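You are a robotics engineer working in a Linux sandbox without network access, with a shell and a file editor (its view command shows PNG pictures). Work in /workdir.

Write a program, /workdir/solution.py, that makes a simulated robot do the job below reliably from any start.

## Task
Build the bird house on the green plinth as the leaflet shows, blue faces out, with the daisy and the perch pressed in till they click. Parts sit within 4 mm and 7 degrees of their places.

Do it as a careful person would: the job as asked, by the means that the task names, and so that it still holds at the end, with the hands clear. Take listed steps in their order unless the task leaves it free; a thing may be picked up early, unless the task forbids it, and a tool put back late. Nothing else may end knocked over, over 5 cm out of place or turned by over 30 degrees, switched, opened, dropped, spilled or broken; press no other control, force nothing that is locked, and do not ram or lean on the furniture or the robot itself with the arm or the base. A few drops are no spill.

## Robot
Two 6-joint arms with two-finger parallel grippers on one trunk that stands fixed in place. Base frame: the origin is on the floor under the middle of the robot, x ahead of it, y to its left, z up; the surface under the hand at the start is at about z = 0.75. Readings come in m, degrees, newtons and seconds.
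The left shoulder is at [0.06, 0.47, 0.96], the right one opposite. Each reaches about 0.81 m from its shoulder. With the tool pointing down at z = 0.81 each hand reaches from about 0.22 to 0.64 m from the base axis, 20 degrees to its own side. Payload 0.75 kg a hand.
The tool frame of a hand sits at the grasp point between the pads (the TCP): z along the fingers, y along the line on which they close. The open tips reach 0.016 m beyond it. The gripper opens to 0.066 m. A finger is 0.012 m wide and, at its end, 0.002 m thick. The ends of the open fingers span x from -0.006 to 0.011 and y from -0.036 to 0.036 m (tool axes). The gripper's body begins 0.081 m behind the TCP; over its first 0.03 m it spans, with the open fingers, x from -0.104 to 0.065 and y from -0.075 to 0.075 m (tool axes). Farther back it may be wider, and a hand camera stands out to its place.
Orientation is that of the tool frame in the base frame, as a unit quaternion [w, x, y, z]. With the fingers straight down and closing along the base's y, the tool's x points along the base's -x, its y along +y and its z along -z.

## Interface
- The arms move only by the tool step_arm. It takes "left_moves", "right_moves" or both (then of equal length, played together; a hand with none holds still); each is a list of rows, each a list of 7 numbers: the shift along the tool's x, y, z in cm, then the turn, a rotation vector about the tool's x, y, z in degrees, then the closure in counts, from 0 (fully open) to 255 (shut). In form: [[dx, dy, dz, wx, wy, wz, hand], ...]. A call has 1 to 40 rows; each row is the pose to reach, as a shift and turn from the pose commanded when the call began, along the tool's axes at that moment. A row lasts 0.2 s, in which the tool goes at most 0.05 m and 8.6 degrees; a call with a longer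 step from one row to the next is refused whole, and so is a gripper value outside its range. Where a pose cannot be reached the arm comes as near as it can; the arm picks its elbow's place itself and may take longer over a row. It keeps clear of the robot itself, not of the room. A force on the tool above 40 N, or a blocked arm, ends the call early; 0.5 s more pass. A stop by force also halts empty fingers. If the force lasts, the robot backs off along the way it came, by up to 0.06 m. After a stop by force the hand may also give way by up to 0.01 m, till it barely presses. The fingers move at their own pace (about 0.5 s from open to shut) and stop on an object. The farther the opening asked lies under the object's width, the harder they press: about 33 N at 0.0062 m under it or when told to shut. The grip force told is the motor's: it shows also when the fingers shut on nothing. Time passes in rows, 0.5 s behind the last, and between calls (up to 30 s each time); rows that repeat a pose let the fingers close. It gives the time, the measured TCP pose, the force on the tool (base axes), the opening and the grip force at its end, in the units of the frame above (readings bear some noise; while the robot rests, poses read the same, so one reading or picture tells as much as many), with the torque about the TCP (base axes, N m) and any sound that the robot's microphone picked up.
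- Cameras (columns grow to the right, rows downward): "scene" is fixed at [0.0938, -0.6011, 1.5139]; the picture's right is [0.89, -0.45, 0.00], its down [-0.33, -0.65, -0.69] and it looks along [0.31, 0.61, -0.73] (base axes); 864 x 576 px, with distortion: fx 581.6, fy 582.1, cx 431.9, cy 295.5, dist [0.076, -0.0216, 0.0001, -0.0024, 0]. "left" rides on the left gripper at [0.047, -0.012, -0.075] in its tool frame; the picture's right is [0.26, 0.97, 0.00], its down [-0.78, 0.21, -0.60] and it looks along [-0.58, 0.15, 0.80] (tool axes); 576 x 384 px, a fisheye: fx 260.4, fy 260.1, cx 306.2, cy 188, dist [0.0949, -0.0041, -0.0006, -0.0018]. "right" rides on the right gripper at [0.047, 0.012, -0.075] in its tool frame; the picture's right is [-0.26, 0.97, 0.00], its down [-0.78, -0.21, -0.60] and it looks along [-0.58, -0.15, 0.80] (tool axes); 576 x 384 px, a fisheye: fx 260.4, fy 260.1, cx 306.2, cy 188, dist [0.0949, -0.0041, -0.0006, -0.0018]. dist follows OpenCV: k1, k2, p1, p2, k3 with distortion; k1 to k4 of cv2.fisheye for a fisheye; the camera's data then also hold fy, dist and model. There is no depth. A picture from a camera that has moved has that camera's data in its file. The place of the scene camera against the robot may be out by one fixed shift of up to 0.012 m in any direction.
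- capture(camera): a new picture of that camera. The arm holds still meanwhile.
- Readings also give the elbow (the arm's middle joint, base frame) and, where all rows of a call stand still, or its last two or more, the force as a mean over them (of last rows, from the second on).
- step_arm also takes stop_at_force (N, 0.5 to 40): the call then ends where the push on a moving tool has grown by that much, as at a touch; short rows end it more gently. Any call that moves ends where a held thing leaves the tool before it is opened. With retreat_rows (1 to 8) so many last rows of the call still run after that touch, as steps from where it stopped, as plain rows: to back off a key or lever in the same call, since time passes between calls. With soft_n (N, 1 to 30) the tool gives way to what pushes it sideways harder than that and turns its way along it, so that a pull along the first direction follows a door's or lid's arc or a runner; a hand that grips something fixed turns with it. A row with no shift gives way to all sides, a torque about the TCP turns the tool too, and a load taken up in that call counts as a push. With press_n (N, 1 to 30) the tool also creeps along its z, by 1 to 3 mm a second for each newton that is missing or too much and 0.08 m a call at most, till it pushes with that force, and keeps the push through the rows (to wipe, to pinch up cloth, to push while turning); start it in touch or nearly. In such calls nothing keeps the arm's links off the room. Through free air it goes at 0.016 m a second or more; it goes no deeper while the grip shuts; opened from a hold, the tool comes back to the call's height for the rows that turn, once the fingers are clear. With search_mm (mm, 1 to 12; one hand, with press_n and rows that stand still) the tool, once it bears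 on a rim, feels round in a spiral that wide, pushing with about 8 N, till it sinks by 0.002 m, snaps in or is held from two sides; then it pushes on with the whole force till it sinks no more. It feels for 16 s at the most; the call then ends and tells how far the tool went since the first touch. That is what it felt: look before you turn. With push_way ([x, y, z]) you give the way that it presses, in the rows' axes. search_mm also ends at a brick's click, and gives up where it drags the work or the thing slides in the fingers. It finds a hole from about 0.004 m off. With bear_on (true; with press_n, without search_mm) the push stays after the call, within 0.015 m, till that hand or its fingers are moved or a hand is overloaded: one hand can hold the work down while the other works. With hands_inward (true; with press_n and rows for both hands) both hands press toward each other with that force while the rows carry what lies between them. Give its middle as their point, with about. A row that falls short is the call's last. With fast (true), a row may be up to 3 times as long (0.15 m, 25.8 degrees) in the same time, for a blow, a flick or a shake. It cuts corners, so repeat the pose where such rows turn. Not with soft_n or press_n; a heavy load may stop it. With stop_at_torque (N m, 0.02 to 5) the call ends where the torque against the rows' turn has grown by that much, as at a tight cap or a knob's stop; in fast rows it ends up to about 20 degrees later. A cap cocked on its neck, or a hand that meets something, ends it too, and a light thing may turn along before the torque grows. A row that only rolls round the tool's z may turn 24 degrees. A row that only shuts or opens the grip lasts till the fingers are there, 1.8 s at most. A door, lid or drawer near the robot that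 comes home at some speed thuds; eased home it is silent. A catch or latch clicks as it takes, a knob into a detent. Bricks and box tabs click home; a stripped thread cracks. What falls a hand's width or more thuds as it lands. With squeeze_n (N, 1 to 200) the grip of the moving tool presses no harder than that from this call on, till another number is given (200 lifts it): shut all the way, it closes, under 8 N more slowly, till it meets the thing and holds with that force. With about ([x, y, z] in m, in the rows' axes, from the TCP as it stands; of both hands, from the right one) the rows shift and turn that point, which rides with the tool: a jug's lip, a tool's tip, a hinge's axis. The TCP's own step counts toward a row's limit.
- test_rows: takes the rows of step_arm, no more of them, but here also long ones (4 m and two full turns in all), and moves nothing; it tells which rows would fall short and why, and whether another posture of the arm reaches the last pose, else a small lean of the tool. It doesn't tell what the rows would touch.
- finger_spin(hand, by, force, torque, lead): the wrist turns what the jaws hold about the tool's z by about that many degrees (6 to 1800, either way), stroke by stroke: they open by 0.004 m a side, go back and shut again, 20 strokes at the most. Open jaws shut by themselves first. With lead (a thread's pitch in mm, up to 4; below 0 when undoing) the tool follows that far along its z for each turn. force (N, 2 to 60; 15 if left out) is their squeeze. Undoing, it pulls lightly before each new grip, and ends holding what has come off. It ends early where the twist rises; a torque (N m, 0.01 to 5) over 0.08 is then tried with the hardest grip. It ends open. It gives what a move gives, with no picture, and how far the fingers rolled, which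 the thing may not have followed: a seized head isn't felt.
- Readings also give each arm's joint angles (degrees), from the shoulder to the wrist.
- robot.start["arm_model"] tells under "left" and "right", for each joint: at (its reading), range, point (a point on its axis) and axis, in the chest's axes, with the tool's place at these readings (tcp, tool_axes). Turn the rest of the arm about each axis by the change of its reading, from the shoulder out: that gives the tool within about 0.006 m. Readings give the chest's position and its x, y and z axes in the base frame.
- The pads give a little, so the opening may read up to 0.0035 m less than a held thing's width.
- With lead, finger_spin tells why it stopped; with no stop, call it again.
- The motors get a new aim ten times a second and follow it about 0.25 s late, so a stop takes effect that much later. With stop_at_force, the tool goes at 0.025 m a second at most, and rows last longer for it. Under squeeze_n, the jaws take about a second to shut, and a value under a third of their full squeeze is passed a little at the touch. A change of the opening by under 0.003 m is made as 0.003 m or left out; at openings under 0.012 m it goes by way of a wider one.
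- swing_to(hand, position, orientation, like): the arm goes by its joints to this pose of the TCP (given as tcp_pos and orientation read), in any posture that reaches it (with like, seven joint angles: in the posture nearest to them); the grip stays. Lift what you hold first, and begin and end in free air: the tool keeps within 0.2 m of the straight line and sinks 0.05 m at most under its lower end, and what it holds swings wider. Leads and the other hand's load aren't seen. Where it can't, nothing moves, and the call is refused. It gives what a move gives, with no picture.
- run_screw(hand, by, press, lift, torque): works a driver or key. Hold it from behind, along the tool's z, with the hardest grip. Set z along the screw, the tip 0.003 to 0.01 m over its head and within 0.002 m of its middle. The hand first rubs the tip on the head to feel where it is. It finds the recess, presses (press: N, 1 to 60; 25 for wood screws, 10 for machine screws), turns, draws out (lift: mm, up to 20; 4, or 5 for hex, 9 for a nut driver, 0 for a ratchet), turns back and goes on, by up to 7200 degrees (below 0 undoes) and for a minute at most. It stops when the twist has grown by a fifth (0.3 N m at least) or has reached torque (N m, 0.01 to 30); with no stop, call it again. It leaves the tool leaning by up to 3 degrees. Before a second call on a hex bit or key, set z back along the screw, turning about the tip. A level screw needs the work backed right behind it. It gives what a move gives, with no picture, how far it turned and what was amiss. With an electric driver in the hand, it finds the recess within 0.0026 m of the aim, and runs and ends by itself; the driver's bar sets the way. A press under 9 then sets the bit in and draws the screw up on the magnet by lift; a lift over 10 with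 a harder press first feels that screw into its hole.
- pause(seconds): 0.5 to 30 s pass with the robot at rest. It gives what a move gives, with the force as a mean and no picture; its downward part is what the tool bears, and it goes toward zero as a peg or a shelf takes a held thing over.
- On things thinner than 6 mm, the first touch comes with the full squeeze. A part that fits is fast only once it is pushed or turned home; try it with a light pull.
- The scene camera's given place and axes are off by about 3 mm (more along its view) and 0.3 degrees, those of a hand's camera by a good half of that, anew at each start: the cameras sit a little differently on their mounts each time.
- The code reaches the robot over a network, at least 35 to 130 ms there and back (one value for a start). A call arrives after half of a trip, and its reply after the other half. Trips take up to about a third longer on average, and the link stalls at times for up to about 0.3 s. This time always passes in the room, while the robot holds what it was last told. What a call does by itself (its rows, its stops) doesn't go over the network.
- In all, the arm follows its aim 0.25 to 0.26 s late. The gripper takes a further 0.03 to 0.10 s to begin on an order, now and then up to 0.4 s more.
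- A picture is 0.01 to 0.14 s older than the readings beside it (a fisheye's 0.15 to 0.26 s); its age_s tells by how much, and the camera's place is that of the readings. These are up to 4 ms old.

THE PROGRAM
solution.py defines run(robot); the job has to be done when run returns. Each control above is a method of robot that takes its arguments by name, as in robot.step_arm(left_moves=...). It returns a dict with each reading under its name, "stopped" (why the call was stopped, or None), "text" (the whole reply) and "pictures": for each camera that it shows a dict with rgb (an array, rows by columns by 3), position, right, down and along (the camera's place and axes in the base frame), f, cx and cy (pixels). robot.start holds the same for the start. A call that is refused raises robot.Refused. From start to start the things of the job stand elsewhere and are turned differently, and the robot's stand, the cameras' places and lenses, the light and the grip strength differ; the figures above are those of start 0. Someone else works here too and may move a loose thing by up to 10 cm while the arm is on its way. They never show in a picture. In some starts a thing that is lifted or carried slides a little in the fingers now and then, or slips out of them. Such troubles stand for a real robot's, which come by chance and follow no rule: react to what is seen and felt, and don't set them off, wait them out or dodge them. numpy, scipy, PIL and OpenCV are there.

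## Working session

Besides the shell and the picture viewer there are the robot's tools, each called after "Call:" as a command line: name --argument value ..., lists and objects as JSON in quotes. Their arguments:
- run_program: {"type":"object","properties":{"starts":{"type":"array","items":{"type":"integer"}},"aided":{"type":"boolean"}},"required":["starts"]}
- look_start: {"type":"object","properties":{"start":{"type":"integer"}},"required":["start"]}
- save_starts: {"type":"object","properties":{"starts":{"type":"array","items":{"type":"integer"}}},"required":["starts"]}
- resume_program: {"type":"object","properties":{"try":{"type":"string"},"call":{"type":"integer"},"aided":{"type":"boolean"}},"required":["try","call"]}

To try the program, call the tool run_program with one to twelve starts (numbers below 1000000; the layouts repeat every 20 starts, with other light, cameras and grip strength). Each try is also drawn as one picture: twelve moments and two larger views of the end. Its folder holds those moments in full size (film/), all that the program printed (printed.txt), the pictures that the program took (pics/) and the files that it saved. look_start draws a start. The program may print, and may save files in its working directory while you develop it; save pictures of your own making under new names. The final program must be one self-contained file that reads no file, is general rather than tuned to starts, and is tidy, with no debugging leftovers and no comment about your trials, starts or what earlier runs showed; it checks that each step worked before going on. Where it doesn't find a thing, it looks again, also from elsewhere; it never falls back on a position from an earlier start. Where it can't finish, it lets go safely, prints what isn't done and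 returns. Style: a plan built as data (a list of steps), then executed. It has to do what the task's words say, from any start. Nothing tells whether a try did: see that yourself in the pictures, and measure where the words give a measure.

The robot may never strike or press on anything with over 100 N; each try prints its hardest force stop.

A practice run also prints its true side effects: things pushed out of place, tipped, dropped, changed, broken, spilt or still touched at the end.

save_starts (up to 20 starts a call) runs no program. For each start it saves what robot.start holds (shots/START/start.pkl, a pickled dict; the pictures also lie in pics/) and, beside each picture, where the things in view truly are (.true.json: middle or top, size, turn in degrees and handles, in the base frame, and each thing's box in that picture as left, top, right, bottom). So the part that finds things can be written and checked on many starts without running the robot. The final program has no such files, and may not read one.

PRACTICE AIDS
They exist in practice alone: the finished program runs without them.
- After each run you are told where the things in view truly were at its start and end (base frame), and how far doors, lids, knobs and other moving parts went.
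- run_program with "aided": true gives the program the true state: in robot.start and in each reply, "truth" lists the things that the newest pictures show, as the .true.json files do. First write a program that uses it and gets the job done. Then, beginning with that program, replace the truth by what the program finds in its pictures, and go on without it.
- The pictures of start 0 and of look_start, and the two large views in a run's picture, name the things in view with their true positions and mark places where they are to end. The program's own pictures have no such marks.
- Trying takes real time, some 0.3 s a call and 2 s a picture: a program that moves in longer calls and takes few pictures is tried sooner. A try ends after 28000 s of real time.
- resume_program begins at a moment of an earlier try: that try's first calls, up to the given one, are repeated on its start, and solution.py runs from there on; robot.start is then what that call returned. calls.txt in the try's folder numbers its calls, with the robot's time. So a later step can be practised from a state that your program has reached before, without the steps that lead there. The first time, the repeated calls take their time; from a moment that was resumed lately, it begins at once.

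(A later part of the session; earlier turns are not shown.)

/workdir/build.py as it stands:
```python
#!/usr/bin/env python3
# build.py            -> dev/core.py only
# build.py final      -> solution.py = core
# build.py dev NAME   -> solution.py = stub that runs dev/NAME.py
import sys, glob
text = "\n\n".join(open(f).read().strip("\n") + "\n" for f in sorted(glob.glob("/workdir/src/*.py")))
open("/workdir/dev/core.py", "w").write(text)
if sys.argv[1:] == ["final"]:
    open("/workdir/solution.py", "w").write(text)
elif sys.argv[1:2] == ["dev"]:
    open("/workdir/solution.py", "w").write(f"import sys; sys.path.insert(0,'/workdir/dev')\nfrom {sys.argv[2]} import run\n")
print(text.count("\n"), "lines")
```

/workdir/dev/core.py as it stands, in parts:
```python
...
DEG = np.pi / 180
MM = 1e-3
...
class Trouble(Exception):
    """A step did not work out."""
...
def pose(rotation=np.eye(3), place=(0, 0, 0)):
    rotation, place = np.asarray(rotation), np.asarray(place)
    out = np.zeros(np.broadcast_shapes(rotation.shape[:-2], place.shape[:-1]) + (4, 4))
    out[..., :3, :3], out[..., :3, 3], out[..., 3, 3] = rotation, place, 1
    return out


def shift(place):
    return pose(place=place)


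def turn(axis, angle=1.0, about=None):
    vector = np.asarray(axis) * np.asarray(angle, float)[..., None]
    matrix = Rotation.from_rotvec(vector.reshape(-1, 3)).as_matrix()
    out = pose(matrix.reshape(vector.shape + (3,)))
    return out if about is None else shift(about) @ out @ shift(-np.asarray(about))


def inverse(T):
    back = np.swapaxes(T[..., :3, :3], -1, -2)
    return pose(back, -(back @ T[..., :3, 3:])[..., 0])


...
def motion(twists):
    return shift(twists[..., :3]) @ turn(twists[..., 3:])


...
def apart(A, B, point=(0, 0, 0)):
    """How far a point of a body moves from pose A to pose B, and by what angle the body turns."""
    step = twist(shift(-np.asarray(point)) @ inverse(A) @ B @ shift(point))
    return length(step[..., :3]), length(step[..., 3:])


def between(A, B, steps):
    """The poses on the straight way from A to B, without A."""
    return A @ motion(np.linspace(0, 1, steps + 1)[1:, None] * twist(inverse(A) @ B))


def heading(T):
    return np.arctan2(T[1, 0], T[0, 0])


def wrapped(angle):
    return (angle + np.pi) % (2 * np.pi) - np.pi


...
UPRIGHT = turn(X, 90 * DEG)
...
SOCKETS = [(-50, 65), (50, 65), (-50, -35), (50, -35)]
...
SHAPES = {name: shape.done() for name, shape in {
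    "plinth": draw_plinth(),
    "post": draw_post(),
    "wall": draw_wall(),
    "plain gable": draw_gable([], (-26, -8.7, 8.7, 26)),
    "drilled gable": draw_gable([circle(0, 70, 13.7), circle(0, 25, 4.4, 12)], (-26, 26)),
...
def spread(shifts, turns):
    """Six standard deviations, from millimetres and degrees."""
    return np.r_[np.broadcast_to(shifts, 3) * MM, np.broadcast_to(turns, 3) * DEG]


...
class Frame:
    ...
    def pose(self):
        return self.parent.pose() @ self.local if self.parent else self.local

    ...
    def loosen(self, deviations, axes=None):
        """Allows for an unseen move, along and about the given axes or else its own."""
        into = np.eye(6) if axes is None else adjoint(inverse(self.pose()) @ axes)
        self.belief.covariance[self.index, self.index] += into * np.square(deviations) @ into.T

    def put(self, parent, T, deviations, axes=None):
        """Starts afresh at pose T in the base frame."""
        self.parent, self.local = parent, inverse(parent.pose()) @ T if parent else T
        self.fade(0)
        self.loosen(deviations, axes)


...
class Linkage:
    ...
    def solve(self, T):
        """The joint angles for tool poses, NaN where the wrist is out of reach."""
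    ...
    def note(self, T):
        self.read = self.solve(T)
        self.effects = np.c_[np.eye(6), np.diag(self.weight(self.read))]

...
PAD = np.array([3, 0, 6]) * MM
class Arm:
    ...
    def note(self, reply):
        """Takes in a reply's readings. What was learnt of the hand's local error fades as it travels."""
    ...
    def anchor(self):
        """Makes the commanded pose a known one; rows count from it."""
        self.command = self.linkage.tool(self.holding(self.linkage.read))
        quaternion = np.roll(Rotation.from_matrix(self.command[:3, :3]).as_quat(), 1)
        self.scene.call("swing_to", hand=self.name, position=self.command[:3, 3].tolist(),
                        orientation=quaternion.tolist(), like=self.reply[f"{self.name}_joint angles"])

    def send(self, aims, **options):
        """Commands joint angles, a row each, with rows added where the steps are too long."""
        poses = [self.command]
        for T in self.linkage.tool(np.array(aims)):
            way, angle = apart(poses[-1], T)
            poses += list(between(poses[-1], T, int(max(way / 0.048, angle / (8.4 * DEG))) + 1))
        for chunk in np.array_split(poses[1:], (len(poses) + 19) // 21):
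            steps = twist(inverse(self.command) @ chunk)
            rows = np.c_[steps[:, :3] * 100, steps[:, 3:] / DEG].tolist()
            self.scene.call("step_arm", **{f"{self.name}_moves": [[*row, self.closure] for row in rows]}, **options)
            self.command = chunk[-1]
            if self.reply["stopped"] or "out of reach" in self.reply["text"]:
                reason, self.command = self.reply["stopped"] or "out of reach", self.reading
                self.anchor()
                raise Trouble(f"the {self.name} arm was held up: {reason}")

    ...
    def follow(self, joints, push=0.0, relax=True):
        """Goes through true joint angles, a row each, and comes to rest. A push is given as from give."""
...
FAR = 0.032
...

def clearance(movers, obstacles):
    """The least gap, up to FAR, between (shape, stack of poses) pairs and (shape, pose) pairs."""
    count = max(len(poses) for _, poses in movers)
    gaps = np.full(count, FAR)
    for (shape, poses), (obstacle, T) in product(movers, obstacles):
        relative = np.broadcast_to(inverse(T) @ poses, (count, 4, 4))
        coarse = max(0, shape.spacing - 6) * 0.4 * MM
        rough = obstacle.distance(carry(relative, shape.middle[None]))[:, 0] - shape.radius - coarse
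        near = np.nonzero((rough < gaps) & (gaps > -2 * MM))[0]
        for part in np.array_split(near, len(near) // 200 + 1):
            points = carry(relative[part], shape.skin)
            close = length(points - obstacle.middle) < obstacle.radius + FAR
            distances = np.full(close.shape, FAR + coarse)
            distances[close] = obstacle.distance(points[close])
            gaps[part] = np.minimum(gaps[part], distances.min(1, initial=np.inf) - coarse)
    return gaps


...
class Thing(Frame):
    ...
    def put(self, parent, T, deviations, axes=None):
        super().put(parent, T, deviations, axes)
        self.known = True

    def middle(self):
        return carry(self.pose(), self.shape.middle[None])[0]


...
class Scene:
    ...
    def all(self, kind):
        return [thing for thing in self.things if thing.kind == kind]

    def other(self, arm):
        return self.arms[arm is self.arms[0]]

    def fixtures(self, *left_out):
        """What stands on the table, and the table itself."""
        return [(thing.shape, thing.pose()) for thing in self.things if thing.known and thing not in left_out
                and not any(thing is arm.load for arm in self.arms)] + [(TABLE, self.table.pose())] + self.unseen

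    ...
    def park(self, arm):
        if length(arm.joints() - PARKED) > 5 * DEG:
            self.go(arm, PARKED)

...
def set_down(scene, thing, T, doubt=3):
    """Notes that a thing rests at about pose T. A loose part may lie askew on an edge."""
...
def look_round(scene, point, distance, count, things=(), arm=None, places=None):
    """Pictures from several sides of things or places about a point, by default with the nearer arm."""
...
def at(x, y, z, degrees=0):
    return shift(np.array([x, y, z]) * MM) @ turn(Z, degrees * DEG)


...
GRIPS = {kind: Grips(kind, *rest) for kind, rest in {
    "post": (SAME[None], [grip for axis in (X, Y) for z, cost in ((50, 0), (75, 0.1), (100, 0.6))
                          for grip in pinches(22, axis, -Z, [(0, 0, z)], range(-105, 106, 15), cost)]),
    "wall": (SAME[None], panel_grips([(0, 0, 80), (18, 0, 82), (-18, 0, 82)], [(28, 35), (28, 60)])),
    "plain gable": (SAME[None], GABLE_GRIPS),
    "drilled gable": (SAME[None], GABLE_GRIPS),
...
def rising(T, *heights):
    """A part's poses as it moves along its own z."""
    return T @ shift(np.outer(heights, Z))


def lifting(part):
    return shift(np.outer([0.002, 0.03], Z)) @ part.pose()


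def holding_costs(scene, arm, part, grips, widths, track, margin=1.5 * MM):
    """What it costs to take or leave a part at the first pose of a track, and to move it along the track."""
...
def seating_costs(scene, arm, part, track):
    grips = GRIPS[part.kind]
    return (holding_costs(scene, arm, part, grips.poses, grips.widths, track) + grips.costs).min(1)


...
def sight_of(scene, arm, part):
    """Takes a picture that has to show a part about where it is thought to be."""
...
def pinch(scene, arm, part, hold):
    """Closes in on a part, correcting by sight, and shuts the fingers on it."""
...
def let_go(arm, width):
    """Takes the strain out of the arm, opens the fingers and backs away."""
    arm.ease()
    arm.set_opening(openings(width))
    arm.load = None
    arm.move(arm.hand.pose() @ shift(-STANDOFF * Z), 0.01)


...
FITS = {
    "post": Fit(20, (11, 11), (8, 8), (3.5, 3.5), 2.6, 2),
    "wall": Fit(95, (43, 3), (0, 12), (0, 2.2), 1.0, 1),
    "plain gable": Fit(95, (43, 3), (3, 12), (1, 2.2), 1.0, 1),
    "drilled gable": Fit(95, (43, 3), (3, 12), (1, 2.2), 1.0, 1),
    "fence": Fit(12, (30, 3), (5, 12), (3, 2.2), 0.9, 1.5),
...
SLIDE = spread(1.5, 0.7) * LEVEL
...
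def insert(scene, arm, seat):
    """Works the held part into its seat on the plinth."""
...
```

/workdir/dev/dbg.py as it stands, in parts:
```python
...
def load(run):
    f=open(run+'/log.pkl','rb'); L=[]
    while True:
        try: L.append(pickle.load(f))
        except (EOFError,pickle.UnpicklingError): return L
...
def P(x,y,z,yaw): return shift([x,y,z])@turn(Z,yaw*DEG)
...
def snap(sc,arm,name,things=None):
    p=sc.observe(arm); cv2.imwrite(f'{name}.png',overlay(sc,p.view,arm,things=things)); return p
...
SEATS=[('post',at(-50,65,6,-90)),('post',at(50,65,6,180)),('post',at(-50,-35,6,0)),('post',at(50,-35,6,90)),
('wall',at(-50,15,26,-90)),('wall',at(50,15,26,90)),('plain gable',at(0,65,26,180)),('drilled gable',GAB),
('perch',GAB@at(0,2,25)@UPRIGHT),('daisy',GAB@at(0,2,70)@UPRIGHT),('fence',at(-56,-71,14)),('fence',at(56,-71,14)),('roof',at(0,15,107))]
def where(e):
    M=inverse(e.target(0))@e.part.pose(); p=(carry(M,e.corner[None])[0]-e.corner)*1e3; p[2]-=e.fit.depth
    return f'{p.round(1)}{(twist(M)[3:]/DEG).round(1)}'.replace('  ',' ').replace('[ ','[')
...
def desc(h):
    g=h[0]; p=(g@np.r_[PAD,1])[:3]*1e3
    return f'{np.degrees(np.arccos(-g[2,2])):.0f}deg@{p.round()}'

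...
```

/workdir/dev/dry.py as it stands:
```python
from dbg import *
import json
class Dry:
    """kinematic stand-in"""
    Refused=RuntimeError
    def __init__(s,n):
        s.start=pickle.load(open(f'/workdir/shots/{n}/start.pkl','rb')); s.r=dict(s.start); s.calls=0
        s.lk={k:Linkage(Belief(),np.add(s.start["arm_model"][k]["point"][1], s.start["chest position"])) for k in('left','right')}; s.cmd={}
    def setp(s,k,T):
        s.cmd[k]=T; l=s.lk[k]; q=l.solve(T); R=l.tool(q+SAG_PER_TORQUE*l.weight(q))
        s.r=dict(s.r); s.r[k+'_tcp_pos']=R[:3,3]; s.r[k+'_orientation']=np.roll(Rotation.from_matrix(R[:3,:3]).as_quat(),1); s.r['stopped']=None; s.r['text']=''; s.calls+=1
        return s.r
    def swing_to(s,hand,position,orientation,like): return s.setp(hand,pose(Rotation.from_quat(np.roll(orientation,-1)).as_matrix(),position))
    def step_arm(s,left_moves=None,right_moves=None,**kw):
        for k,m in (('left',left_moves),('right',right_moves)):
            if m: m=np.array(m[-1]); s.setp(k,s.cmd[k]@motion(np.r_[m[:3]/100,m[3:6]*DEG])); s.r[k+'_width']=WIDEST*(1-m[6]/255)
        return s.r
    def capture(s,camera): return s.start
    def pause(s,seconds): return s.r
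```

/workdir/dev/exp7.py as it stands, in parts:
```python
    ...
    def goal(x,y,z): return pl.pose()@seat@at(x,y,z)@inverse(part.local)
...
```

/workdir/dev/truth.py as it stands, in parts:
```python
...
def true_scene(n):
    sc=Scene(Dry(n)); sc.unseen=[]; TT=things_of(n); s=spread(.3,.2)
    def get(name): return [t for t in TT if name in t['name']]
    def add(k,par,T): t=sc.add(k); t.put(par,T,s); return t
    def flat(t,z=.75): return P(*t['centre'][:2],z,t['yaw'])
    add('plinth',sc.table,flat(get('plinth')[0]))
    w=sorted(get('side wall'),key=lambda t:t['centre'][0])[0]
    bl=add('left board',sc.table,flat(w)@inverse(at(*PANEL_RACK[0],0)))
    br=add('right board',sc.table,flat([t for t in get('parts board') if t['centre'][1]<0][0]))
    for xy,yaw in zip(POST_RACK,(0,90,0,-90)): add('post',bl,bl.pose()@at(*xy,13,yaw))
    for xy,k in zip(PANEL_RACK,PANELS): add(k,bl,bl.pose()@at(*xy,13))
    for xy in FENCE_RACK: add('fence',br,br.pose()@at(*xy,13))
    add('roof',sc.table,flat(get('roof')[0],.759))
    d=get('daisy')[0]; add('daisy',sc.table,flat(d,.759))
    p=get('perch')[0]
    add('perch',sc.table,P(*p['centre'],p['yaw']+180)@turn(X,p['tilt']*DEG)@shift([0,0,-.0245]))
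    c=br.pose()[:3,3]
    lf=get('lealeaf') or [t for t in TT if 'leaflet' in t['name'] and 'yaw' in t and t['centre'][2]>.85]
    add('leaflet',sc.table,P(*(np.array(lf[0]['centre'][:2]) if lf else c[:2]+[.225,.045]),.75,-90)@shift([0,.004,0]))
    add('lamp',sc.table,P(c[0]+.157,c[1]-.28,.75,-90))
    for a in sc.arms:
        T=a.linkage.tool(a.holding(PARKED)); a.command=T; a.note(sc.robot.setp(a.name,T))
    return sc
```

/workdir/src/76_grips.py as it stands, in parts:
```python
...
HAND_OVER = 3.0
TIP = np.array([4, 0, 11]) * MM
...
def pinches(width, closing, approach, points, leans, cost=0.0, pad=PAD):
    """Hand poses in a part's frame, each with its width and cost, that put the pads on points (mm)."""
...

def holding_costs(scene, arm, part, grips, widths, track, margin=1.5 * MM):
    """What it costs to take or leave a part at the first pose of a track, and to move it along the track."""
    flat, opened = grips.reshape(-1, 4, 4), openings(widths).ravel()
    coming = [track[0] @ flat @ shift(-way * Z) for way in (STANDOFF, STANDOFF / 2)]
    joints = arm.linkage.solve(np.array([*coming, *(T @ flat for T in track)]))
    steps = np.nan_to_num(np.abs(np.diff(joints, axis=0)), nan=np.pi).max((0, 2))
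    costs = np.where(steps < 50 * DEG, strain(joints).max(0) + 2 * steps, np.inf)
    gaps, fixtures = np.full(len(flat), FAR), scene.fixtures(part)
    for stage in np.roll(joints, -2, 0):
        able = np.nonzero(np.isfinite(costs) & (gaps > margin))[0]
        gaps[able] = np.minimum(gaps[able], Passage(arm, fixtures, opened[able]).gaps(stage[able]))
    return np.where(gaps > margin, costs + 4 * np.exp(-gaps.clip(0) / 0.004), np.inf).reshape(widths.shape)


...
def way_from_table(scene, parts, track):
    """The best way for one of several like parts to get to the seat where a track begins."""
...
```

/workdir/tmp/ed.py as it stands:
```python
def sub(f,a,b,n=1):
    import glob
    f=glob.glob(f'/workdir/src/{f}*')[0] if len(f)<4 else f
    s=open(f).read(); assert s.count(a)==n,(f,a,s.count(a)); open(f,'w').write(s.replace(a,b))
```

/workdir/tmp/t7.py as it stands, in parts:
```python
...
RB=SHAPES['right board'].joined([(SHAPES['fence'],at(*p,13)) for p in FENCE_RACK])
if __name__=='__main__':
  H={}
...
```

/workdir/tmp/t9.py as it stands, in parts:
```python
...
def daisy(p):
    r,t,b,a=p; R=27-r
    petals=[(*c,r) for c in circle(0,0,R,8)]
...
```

View /workdir/tmp/v.png

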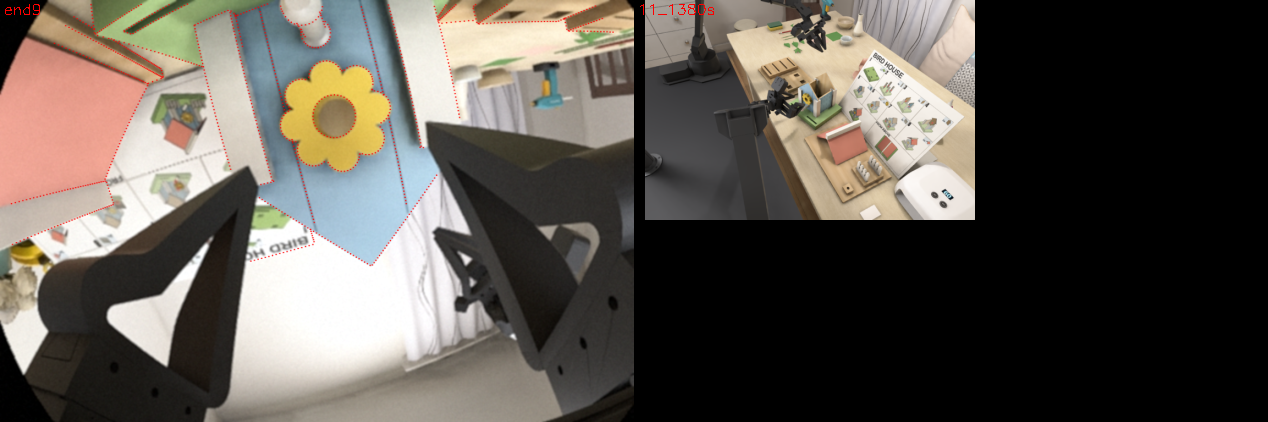

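```bash
cd /workdir
ls runs/036_start0/*.pkl; python3 - <<'E'
import sys; sys.path.insert(0,'dev')
from dbg import *
for run,st,base in(('036','029_start0/state601',601),('032','031_start0/state652',652)):
    L=load(f'runs/{run}_start0'); sc=pickle.load(open(f'runs/{st}.pkl','rb')); cmd={a.name:a.command for a in sc.arms}
    for i,(n,kw,r) in enumerate(L):
        for a in sc.arms:
            if a.name+'_moves' in kw:
                row=np.array(kw[a.name+'_moves'][-1]); cmd[a.name]=cmd[a.name]@motion(np.r_[row[:3]/100,row[3:6]*DEG]); a.note(r); d,t=apart(cmd[a.name],a.reading)
                if d>.058 and i+base<755: print(run,i+base,a.name,round(d*1e3,1),round(t/DEG,1),((a.linkage.solve(cmd[a.name])-a.linkage.read)/DEG).round(1),r['stopped'])
E
cat > tmp/p5.py <<'E'
import sys,time; sys.path.insert(0,'dev')
from truth import *
kind='daisy'; I=9
for n in map(int,sys.argv[1:]):
    sc=true_scene(n); pl=sc.all('plinth')[0]; p0=pl.pose(); a=sc.arms[1]
    ob=[(t.shape,t.pose()) for t in sc.things if t is not pl]
    part=sc.all(kind)[0]; G=GRIPS[kind]; pk=holding_costs(sc,a,part,G.poses,G.widths,lifting(part)).min(1)
    for k,T in SEATS[:I]: [t for t in sc.all(k) if t.parent is not pl][0].put(pl,pl.pose()@T,spread(.1,.1))
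    out=[]
    for x in (.38,.41,.44,.47):
        row=''
        for yaw in (-90,-80,-70,-60,-40,-20,0):
            ys=np.arange(-.15,.15,.004); g=clearance([(pl.shape,np.array([P(x,y,.752,yaw) for y in ys]))],ob); y=ys[g>=min(g.max(),.012)-1e-6].min()
            pl.put(sc.table,P(x,y,.75,yaw),spread(.1,.1)); c=(pk+seating_costs(sc,a,part,rising(pl.pose()@SEATS[I][1],0,.005,.02))).min()
            row+='x' if g.max()<-.003 else '.' if c>9.4 else str(round(c))
        out.append(row)
    print(f'{n:2d}',f'{p0[0,3]:.2f} {p0[1,3]:+.2f} {heading(p0)/DEG:4.0f}',' '.join(out),flush=True)
E
(python3 tmp/p5.py 0 1 2 3 4 5 6 7 8 9 > tmp/a.txt & python3 tmp/p5.py 10 11 12 13 14 15 16 17 18 19 > tmp/b.txt; wait); cat tmp/a.txt tmp/b.txt
```

```text
runs/036_start0/log.pkl
runs/036_start0/state651.pkl
runs/036_start0/state660.pkl
runs/036_start0/state674.pkl
runs/036_start0/state759.pkl
runs/036_start0/state768.pkl
036 645 left 67.2 6.3 [ 6.5 -0.7 -0.8  2.3  0.2 -0.3] None
036 750 right 59.3 5.5 [-5.5 -0.6 -1.4 -0.7  0.3 -0.4] None
036 752 right 71.0 6.5 [-6.6 -0.6 -1.6 -0.9  0.4 -0.4] None
036 754 right 80.4 7.5 [-7.5 -0.6 -1.6 -0.9  0.5 -0.4] stopped in row 4 (right hand): the arm was blocked (hand on something outside); the commanded pose is now the measured one
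032 657 left 60.8 5.8 [ 5.7 -1.8 -0.1  2.1  0.2 -0.5] None
032 658 left 62.6 6.1 [ 6.  -1.7 -0.2  1.8  0.4 -0.3] None
032 661 left 59.9 5.6 [ 5.9 -0.9 -0.2  1.9  0.1 -0.3] None
 0 0.43 +0.04  -77 ..7.66. 564556. 44x456. x4x4x.4
 1 0.43 -0.09  176 5...444 3336455 33x45.4 x334x34
 2 0.40 +0.05  110 ..7.66. 564556. 444454. 5545544
 3 0.49 +0.05  -90 ..7.x6. 5.4x568 4444x98 4444x85
 4 0.40 -0.10  -90 ....... 4x5xx44 x4x4x.. 44x4644
 5 0.41 +0.06  -96 ..7.66. 564556. 4xx4544 x44x5.4
 6 0.49 -0.01  -87 78..544 4545554 444455. 444455.
 7 0.44 +0.06  -88 ..7.66. 4.4556. 444456. x544544
 8 0.38 +0.00  -93 ..7.68. 5x5555. x5xx5x5 x554x4.
 9 0.42 +0.06  -88 ..7.66. 4.4556. 444456. 44xx5x4
10 0.40 +0.04  -85 .66.54. 554544. 444444. xx4x5.x
11 0.39 -0.01  -12 ..7.66. 454556. 44x454. x4x4x.4
12 0.44 +0.02  -92 ..7.66. 554x56. 4xxxx44 xx4x5.x
13 0.33 +0.10  174 ...886. x.x666x xxxx6xx x6xx6xx
14 0.39 -0.04  -94 ....... .x.x..x .x.x... x..7...
15 0.40 +0.05  -90 ..7.x.. xxxx5.. xxxx5.5 64555x.
16 0.37 -0.05    9 ....6.. 4656x4x 44x46.x 4444xxx
17 0.32 -0.02  -91 ..x.x.. x645x.4 x4x4xx4 x4445.6
18 0.35 -0.11   88 .....5. 465.66. 44xxx44 xx4xxx4
19 0.37 +0.11  -94 ...776. ..5555. x4x55xx x5x55.x
```

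```bash
cd /workdir && cat > tmp/p6.py <<'E'
import sys,time; sys.path.insert(0,'dev')
from truth import *
f=lambda v:''.join('.' if not np.isfinite(x) else str(min(9,round(x))) for x in v)
for n in range(20):
    sc=true_scene(n); pl=sc.all('plinth')[0]; a=sc.arms[1]; part=sc.all('daisy')[0]; G=GRIPS['daisy']
    for t in sc.all('perch'): t.known=False
    pk=holding_costs(sc,a,part,G.poses,G.widths,lifting(part)).min(1)
    ob=[(t.shape,t.pose()) for t in sc.things if t is not pl and t.known]
    for k,T in SEATS[:9]: [t for t in sc.all(k) if t.parent is not pl][0].put(pl,pl.pose()@T,spread(.1,.1))
    out=[]; yc=(sc.all('left board')[0].middle()[1]+sc.all('right board')[0].middle()[1])/2
    for x,yaw in ((.36,-65),(.38,-65),(.40,-65),(.42,-65),(.38,-45),(.36,0)):
        pl.put(sc.table,P(x,yc,.75,yaw),spread(.1,.1)); g=[clearance([(pl.shape,pl.pose()[None]@shift(.002*Z))],[(t.shape,t.pose())])[0]*1e3+3 for t in sc.all('leaflet')]
        out.append(f(seating_costs(sc,a,part,rising(pl.pose()@SEATS[9][1],0,.005,.02)))+f'{g[0]:3.0f}')
    print(f'{n:2d}',(part.middle()[:2]*100).round(),f(pk),'|',' '.join(out),flush=True)
E
python3 tmp/p6.py
```

```text
 0 [ 36. -28.] .3211111116.. | ............. 35 .........5... 35 ............. 30 ........433.. 12 .45.....6.5.. 35 ........433.. 35
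 1 [ 32. -40.] .11111111111. | ............. 35 ............. 35 .5........... 30 .5......533.. 13 .34......54.. 35 ...3...345... 35
 2 [ 35. -29.] .321111111... | ............. 35 .........5... 35 ............. 29 ........433.. 11 .45.....6.5.. 35 ........433.. 35
 3 [ 44. -31.] .42111111144. | ............. 35 ............. 35 ............. 35 ........433.. 35 ........6.... 35 ............. 35
 4 [ 30. -43.] ..21111111... | ............. 23 .............  5 .5........... -6 .5......533..-18 .3...........  4 .........33.. 35
 5 [ 34. -29.] ..21111111... | ............. 35 .........5... 30 .........6... 13 ........433.. -2 .45.....6.5.. 29 ........433.. 35
 6 [ 40. -38.] ..1111111133. | ............. 35 ............. 35 ............. 35 .6......433.. 35 .44.......4.. 35 .3333.34433.. 35
 7 [ 35. -27.] .321111111... | ............. 35 .........5... 35 .........6... 30 ........433.. 12 .45.....6.5.. 35 ........433.. 35
 8 [ 29. -33.] ..21111111... | ............. 18 .............  1 ........6.... -8 ........433..-11 .44.......4.. 12 ........433.. 35
 9 [ 36. -27.] .321111111... | ............. 35 .........5... 35 ............. 34 ........433.. 16 .45.....6.5.. 35 ........433.. 35
10 [ 32. -39.] 421111111111. | ............. 35 .........5... 35 ............. 21 ........433..  3 .45.....6.5.. 35 .........33.. 35
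11 [ 35. -34.] .421111111... | ............. 35 ............. 35 ........6.... 21 ........433..  3 .44.......4.. 29 .........33.. 35
12 [ 33. -32.] ..21111111... | ............. 35 ............. 27 ........6....  9 ........433.. -2 .44.......4.. 22 .........33.. 35
13 [ 30. -25.] ...2222222... | ..........6..  7 .........56.. -2 .........5... -9 ........45...-15 .45.....5.5..  9 ........433.. 26
14 [ 27. -32.] ......11..... | ............. 12 ............. -2 .............-11 .6......433..-19 .44.......4..  6 .........33.. 31
15 [ 29. -28.] ..22111111... | ............. -2 .........5...-10 .............-25 ........433..-25 .45.....6.5.. -4 ..........3.. 17
16 [ 27. -39.] ...3111111... | ............. 21 .............  3 ............. -8 .5......433..-19 .44.......4..  6 .........33.. 35
17 [ 30. -34.] ..22111111... | ............. 11 ............. -2 ........6....-11 ........433..-28 .44.......4.. -8 .........33.. 31
18 [ 33. -44.] ..21111111... | ............. 35 ............. 30 .5........... 13 .5......533.. -2 .34......54.. 22 .........33.. 35
19 [ 29. -21.] ..32111111... | ..........6.. 27 .........56..  9 .........5...  0 ........45... -6 .45.....5.5.. 21 .........33.. 35
```

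```bash
cd /workdir
cat > src/79_plinth.py <<'E'
# -------------------------------------------------------------------------------- turning the plinth
# The arms are stiff along their reach and soft across it. So the plinth is first turned till the
# house's front looks toward the arm that will press the daisy in.

FRONT = at(0, -35, 26)
FRAMEWORK = [("post", at(-50, 65, 6, -90)), ("post", at(50, 65, 6, 180)), ("post", at(-50, -35, 6)), ("post", at(50, -35, 6, 90)),
             ("wall", at(-50, 15, 26, -90)), ("wall", at(50, 15, 26, 90)),
             ("plain gable", at(0, 65, 26, 180)), ("drilled gable", FRONT)]
PERCH_HOLE, DAISY_HOLE = at(0, 2, 25) @ UPRIGHT, at(0, 2, 70) @ UPRIGHT
SOCKET_GRIPS = pinches(34, X, -Z, [(np.sign(x) * 78, y, 22) for x, y in SOCKETS], range(-20, 21, 10), 0, TIP)


def on_table(scene, x, y, yaws):
    return shift([x, y, scene.table.pose()[2, 3]]) @ turn(Z, yaws)


def turning(start, end):
    """Headings in short steps, the shorter way round."""
    angle = wrapped(end - start)
    return start + np.linspace(0, angle, int(abs(angle) / (7 * DEG)) + 2)


def best_stand(scene):
    """The pose of the plinth that suits the work best, among those that it can be turned to."""
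    (plinth,), (daisy,), boards = scene.all("plinth"), scene.all("daisy"), scene.all("left board") + scene.all("right board")
    arm, grips, stands = scene.arms[int(daisy.middle()[1] < plinth.middle()[1])], GRIPS["daisy"], []
    things = [thing for thing in scene.things if thing.known and thing is not plinth]
    around = [(thing.shape, thing.pose()) for thing in things]
    staying = scene.fixtures(plinth, daisy, *(thing for thing in things if thing.kind in dict(FRAMEWORK)))
    picks = holding_costs(scene.fixtures(daisy), arm, grips.poses, grips.widths, lifting(daisy)).min(1).clip(0, 3 * HAND_OVER)
    x0, y0, _ = np.mean([board.middle() for board in boards], axis=0)
    for x, askew in product(x0 + np.arange(-0.06, 0.07, 0.02), np.arange(-30, 46, 15) * DEG):
        yaw = np.arctan2(*([x, y0, 0] - arm.linkage.shoulder)[1::-1]) - 90 * DEG + askew
        ys, yaws = y0 + np.arange(-0.04, 0.04, 0.003), turning(heading(plinth.pose()), yaw)
        sweeps = np.array([shift(4 * MM * Z) @ on_table(scene, x, y, yaws) for y in ys])
        gaps = clearance([(plinth.shape, sweeps.reshape(-1, 4, 4))], around, -FAR).reshape(len(ys), -1)
        rooms = (np.exp(-gaps.min(1) / 0.004) + 2 * np.exp(-gaps[:, -1] / 0.006)) / 2
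        T = on_table(scene, x, ys[rooms.argmin()], yaw)
        house = [(plinth.shape, T)] + [(SHAPES[kind], T @ seat) for kind, seat in FRAMEWORK]
        seats = holding_costs(staying + house, arm, grips.poses, grips.widths, rising(T @ FRONT @ DAISY_HOLE, 0, 0.02), 0.012).min(1)
        stands.append(((picks + seats).min() + rooms.min() + (askew / (30 * DEG)) ** 2 + 20 * max(x - 0.36, 0), T))
    return min(stands, key=lambda stand: stand[0])[1]


def stroke(scene, plinth, track):
    """An arm, a (grip, width), and as much of a track as the arm can slide the plinth along."""
    grips, widths, _ = map(np.array, zip(*SOCKET_GRIPS))
    for strokes in range(1, 5):
        part = track[:len(track) // strokes + 1]
        costs = np.array([holding_costs(scene.fixtures(plinth), arm, grips, widths, part) for arm in scene.arms])
        costs += 3 * (1 + grips[:, 2, 2]) ** 0.5
        if costs.min() < 2.5 + strokes:
            i, k = np.unravel_index(costs.argmin(), costs.shape)
            return scene.arms[i], (grips[k], widths[k]), part
    raise Trouble("neither hand can move the plinth")


def drag(arm, track):
    """Slides the load along a track. The soft waist is led by as much as it lags."""
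    lead = np.zeros(6)
    for joints in arm.linkage.solve(track @ inverse(arm.load.local)):
        lead[0] = np.clip(lead[0] + 0.7 * arm.follow(joints[None], lead, relax=False)[0], -4 * DEG, 4 * DEG)


def turn_plinth(scene):
    (plinth,), goal = scene.all("plinth"), best_stand(scene)
    for _ in range(7):
        start = plinth.pose()
        way, angle = apart(start, goal)
        if way < 0.012 and angle < 6 * DEG:
            return
        turns = on_table(scene, *goal[:2, 3], turning(heading(start), heading(goal)))
        arm, hold, track = stroke(scene, plinth, np.r_[[start], between(start, turns[0], int(way / 0.01) + 1), turns])
        scene.park(scene.other(arm))
        pinch(scene, arm, plinth, hold)
        load(arm, plinth)
        try:
            drag(arm, track[1:])
        finally:
            set_down(scene, plinth, plinth.pose())
            let_go(arm, hold[1])
        for board in scene.all("left board") + scene.all("right board"):
            board.loosen(SLIDE)
        sight_of(scene, arm, plinth)
        look_round(scene, plinth.middle(), 0.3, 2, [plinth], arm)
    raise Trouble("the plinth does not come round")
E
python3 - <<'E'
import sys; sys.path.insert(0,'tmp')
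from ed import sub
sub('60','''                reason, self.command = self.reply["stopped"] or "out of reach", self.reading
                self.anchor()
''','''                reason = self.reply["stopped"] or "out of reach"
                for arm in self.scene.arms:
                    arm.anchor()
''')
sub('65','''def clearance(movers, obstacles):
    """The least gap, up to FAR, between (shape, stack of poses) pairs and (shape, pose) pairs."""''','''def clearance(movers, obstacles, least=-2 * MM):
    """The gap, from about least up to FAR, between (shape, stack of poses) pairs and (shape, pose) pairs."""''')
sub('65','(gaps > -2 * MM))[0]','(gaps > least))[0]')
sub('76','''def holding_costs(scene, arm, part, grips, widths, track, margin=1.5 * MM):''','''def holding_costs(fixtures, arm, grips, widths, track, margin=1.5 * MM):''')
sub('76','''    gaps, fixtures = np.full(len(flat), FAR), scene.fixtures(part)
''','''    gaps = np.full(len(flat), FAR)
''')
import re
for f in('src/76_grips.py','src/82_pressing.py'):
    s=open(f).read(); s=re.sub(r'holding_costs\(scene, (\w+), (\w+), ',r'holding_costs(scene.fixtures(\2), \1, ',s); open(f,'w').write(s)
sub('79','rising(T @ FRONT @ DAISY_HOLE, 0, 0.02), 0.012)','rising(T @ FRONT @ DAISY_HOLE, 0, 0.02))')
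E
./build.py; cat > tmp/p7.py <<'E'
import sys,time; sys.path.insert(0,'dev')
from truth import *
for n in map(int,sys.argv[1:]):
    sc=true_scene(n); pl=sc.all('plinth')[0]; p0=pl.pose(); t0=time.time(); goal=best_stand(sc); t1=time.time()-t0; out=[]
    ob=[(t.shape,t.pose()) for t in sc.things if t is not pl]
    g=clearance([(pl.shape,shift(.004*Z)@on_table(sc,*goal[:2,3],turning(heading(p0),heading(goal))))],ob,-FAR)*1e3+3.2
    for k in range(6):
        start=pl.pose(); way,angle=apart(start,goal)
        if way<.012 and angle<6*DEG: break
        turns=on_table(sc,*goal[:2,3],turning(heading(start),heading(goal)))
        arm,hold,track=stroke(sc,pl,np.r_[[start],between(start,turns[0],int(way/.01)+1),turns]); pl.put(sc.table,track[-1],spread(.1,.1)); out.append(arm.name[0]+desc(hold)[:2]+f'>{heading(track[-1])/DEG:.0f}')
    s=f'{n:2d} ({p0[0,3]:.2f} {p0[1,3]:+.2f} {heading(p0)/DEG:4.0f})->({goal[0,3]:.2f} {goal[1,3]:+.2f} {heading(goal)/DEG:3.0f}) g{g.min():.0f},{g[-1]:.0f} {t1:.0f}s {out} '
    for k,T in SEATS:
        parts=[t for t in sc.all(k) if t.parent is not pl]; d=FITS[k].depth*MM if k in FITS else .03
        w=way_from_table(sc,parts,rising(pl.pose()@T,0,d/2,d+.012))
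        if w.part is None: s+=k[:2]+':NONE '; parts[0].put(pl,pl.pose()@T,spread(.1,.1)); continue
        s+=f"{k[:2]}{w.cost:.0f}{w.arm.name[0]}"+('E' if k=='fence' and w.hold[1]>.05 else '')+('>' if w.next_hold else '')+' '
        w.part.put(pl,pl.pose()@T,spread(.1,.1))
    print(s.replace("'",''),flush=True)
E
export OMP_NUM_THREADS=1; (python3 tmp/p7.py 0 1 2 3 4 5 6 7 8 9 > tmp/a.txt 2>&1 & python3 tmp/p7.py 10 11 12 13 14 15 16 17 18 19 > tmp/b.txt 2>&1; wait); cat tmp/a.txt tmp/b.txt
```

```text
1993 lines
 0 (0.43 +0.04  -77)->(0.37 +0.05 -16) g3,23 6s [l10>-16] po1l po1l po1l po1l wa1l wa2l pl1l dr1l pe5r da5r fe3rE fe3rE ro1r 
 1 (0.43 -0.09  176)->(0.35 -0.08 -23) g5,17 8s [r0d>-137, r10>-23] po1l po2r po2l po3r wa1l wa5l pl1l dr2l pe:NONE da4r fe3r fe3r ro1r 
 2 (0.40 +0.05  110)->(0.35 +0.05 -13) g10,34 7s [l10>-13] po1l po1l po1l po1l wa1l wa2l pl1l dr1l pe:NONE da4r fe3rE fe3rE ro1r 
 3 (0.49 +0.05  -90)->(0.47 +0.04 -69) g6,6 5s [r10>-69] po1l po2l po1l po2l wa1l wa6l> pl1l dr1l pe:NONE da4r fe4rE fe3rE ro1r 
 4 (0.40 -0.10  -90)->(0.29 -0.10 -17) g1,22 4s [r10>-17] po1l po1r po1r po2r wa1l wa3l pl1l dr2l pe:NONE da5r fe:NONE fe2r ro1r 
 5 (0.41 +0.06  -96)->(0.35 +0.06 -13) g21,35 6s [r10>-13] po1l po1l po1l po1l wa1l wa2l pl1l dr1l pe10r> da4r fe3rE fe3rE ro1r 
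 6 (0.49 -0.01  -87)->(0.41 -0.03 -23) g22,35 6s [r0d>-23] po1l po2l po1l po7l> wa1l wa6l> pl1l dr1l pe3r da4r fe2r fe3rE ro1r 
 7 (0.44 +0.06  -88)->(0.34 +0.07 -13) g11,35 5s [r10>-13] po1l po1l po1l po1l wa1l wa2l pl1l dr1l pe10r> da4r fe3rE fe3rE ro1r 
 8 (0.38 +0.00  -93)->(0.28 +0.02 -10) g15,35 5s [r20>-10] po1l po1l po1l po1l wa1l wa2l pl1l dr1l pe2r da4r fe:NONE fe2r ro1r 
 9 (0.42 +0.06  -88)->(0.35 +0.06 -14) g1,25 5s [r10>-14] po1l po1l po1l po1l wa1l wa2l pl1l dr1l pe5r da5r fe3rE fe3rE ro1r 
10 (0.40 +0.04  -85)->(0.35 +0.05 -14) g6,28 6s [r10>-14] po1l po1l po1l po1l wa1l wa2l pl1l dr1l pe11r> da4r fe3rE fe3rE ro1r 
11 (0.39 -0.01  -12)->(0.35 +0.01 -16) g32,32 7s [r10>-16] po1l po1l po1l po1l wa1l wa2l pl1l dr1l pe6r da4r fe3rE fe2r ro1r 
12 (0.44 +0.02  -92)->(0.33 +0.02 -15) g-0,23 5s [r0d>-15] po1l po1l po1l po1l wa1l wa2l pl1l dr1l pe:NONE da4r fe:NONE fe3r ro1r 
13 (0.33 +0.10  174)->(0.29 +0.11  -7) g16,35 7s [l0d>-110, l0d>-7] po1l po1l po1l po1l wa1l wa2l pl1l dr1l pe13r> da6r fe:NONE fe3rE ro1r 
14 (0.39 -0.04  -94)->(0.35 -0.04 -19) g8,20 5s [r0d>-19] po1l po1l po1l po2l wa1l wa3l pl1l dr1l pe:NONE da:NONE fe3r fe2r ro1r 
15 (0.40 +0.05  -90)->(0.37 +0.08  -1) g-4,5 5s [r0d>-63, l0d>-1] po1l po1l po1l po1l wa1l wa2l pl1l dr1l pe2r da4r fe3rE fe3rE ro2r 
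16 (0.37 -0.05    9)->(0.28 -0.04 -12) g35,35 5s [r0d>-12] po1l po1l po2r po1l wa1l wa2l pl1l dr2l pe:NONE da4r fe:NONE fe2r ro1r 
17 (0.32 -0.02  -91)->(0.29 +0.00 -11) g10,35 6s [r10>-11] po1l po1l po1l po1l wa1l wa2l pl1l dr1l pe:NONE da4r fe:NONE fe2r ro1r 
18 (0.35 -0.11   88)->(0.35 -0.11  -8) g-3,30 8s [r0d>-8] po1l po2l po3l po6l> wa2l wa4l pl2l dr5l> pe2r da5r fe3r fe2r ro1r 
19 (0.37 +0.11  -94)->(0.35 +0.12   4) g5,35 5s [l0d>4] po1l po1l po1l po1l wa1l wa2l pl1l dr1l pe:NONE da4r fe3rE fe4rE ro2r 
```

```bash
cd /workdir && python3 - <<'E'
import sys; sys.path.insert(0,'tmp')
from ed import sub
sub('79','20 * max(x - 0.36, 0)','25 * abs(x - 0.365)')
E
./build.py; cat > tmp/p4.py <<'E'
import sys,time; sys.path.insert(0,'dev')
from truth import *
import core
f=lambda v:''.join('.' if not np.isfinite(x) else str(min(9,round(x))) for x in v)
def setup(n,I):
    sc=true_scene(n); pl=sc.all('plinth')[0]
    try: goal=pickle.load(open(f'tmp/goal{n}.pkl','rb'))
    except OSError: goal=best_stand(sc); pickle.dump(goal,open(f'tmp/goal{n}.pkl','wb'))
    pl.put(sc.table,goal,spread(.1,.1))
    for k,T in SEATS[:I]: [t for t in sc.all(k) if t.parent is not pl][0].put(pl,pl.pose()@T,spread(.1,.1))
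    return sc,pl
if __name__=='__main__':
  I=int(sys.argv[1]); kind=SEATS[I][0]; G=GRIPS[kind]; d=FITS[kind].depth*MM
  pts=(G.poses[:,0]@np.r_[TIP if kind in('perch','daisy') else PAD,1])[:,:3]*1e3; key=[(tuple(p.round().astype(int).tolist()),round(w*1e3)) for p,w in zip(pts,G.widths[:,0])]; keys=list(dict.fromkeys(key))
  lean=np.degrees(np.arctan2(np.cross(G.poses[:,0,:3,2],-Z)@(Y if kind=='fence' else X)+0,-G.poses[:,0,2,2])); lean=np.where(G.widths[:,0]>.055,np.degrees(np.arctan2(np.cross(G.poses[:,0,:3,2],-Z)@X,-G.poses[:,0,2,2])),lean).round()
  def show(v): return ' '.join(f(v[[i for i in range(len(key)) if key[i]==k]]) for k in keys)
  print([(k,[int(lean[i]) for i in range(len(key)) if key[i]==k][::2]) for k in keys])
  for n in map(int,sys.argv[2:]):
    sc,pl=setup(n,I); track=rising(pl.pose()@SEATS[I][1],0,d/2,d+.012)
    for a in sc.arms:
        for part in [t for t in sc.all(kind) if t.parent is not pl]:
            pk=holding_costs(sc.fixtures(part),a,G.poses,G.widths,lifting(part)).min(1)
            if np.isfinite(pk).any(): print(f'{n:2d}',a.name[0],'pick',show(pk))
        v=seating_costs(sc,a,part,track)
        if np.isfinite(v).any(): print(f'{n:2d}',a.name[0],'seat',show(v))
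E
python3 tmp/p4.py 10 0 4;python3 tmp/p4.py 11 0 4 | tail -n +2
```

```text
1993 lines
[(((8, 0, 42), 6), [90, 75, 60, 45, 30, 15, 0, -15, -30, -45, -60, -75, -90]), (((-8, 0, 42), 6), [90, 75, 60, 45, 30, 15, 0, -15, -30, -45, -60, -75, -90]), (((22, 0, 42), 6), [90, 75, 60, 45, 30, 15, 0, -15, -30, -45, -60, -75, -90]), (((-22, 0, 42), 6), [90, 75, 60, 45, 30, 15, 0, -15, -30, -45, -60, -75, -90]), (((0, 0, 42), 60), [75, 60, 45, 30, 15, 0, -15, -30, -45, -60, -75])]
 0 l seat .......................... .......................... ..............33.......... ..........33.............. ........44..44........
 0 r pick ......11000000000011...... ......11000000000011...... ....3.110000000000.2...... ......2.000000000011.3.... ...3332110000112333...
 0 r pick ......1.02000000.0.2...... ......2.0.00000020.1...... ......1.01000000.1........ ........1.00000010.1...... ...4331201001021334...
 0 r seat .......................... .......................... ..............33.......... ..........33.............. ......332....233......
 4 r pick ......11100000000011...... ......11000000000111...... ....2.11110000000031...... ......13000000001111.2.... .......01000010.......
 4 r pick ......1.02000000.0.2...... ......2.0.00000020.1...... ......1.00000000.0........ ........0.00000000.1...... ........100001........
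 4 r seat .......................... .......................... ..............33.......... ..........33.............. ......3.2....2.3......
 0 r pick ......1.02000000.0.2...... ......2.0.00000020.1...... ......1.01000000.1........ ........1.00000010.1...... ...4331201001021334...
 0 r seat .......................... .......................... .......................... .......................... ....4.3.23..32.3.4....
 4 r pick ......1.02000000.0.2...... ......2.0.00000020.1...... ......1.00000000.0........ ........0.00000000.1...... ........100001........
 4 r seat .......................... .......................... ...............3.......... ..........3............... ....5.2.22..22.2.5....
```

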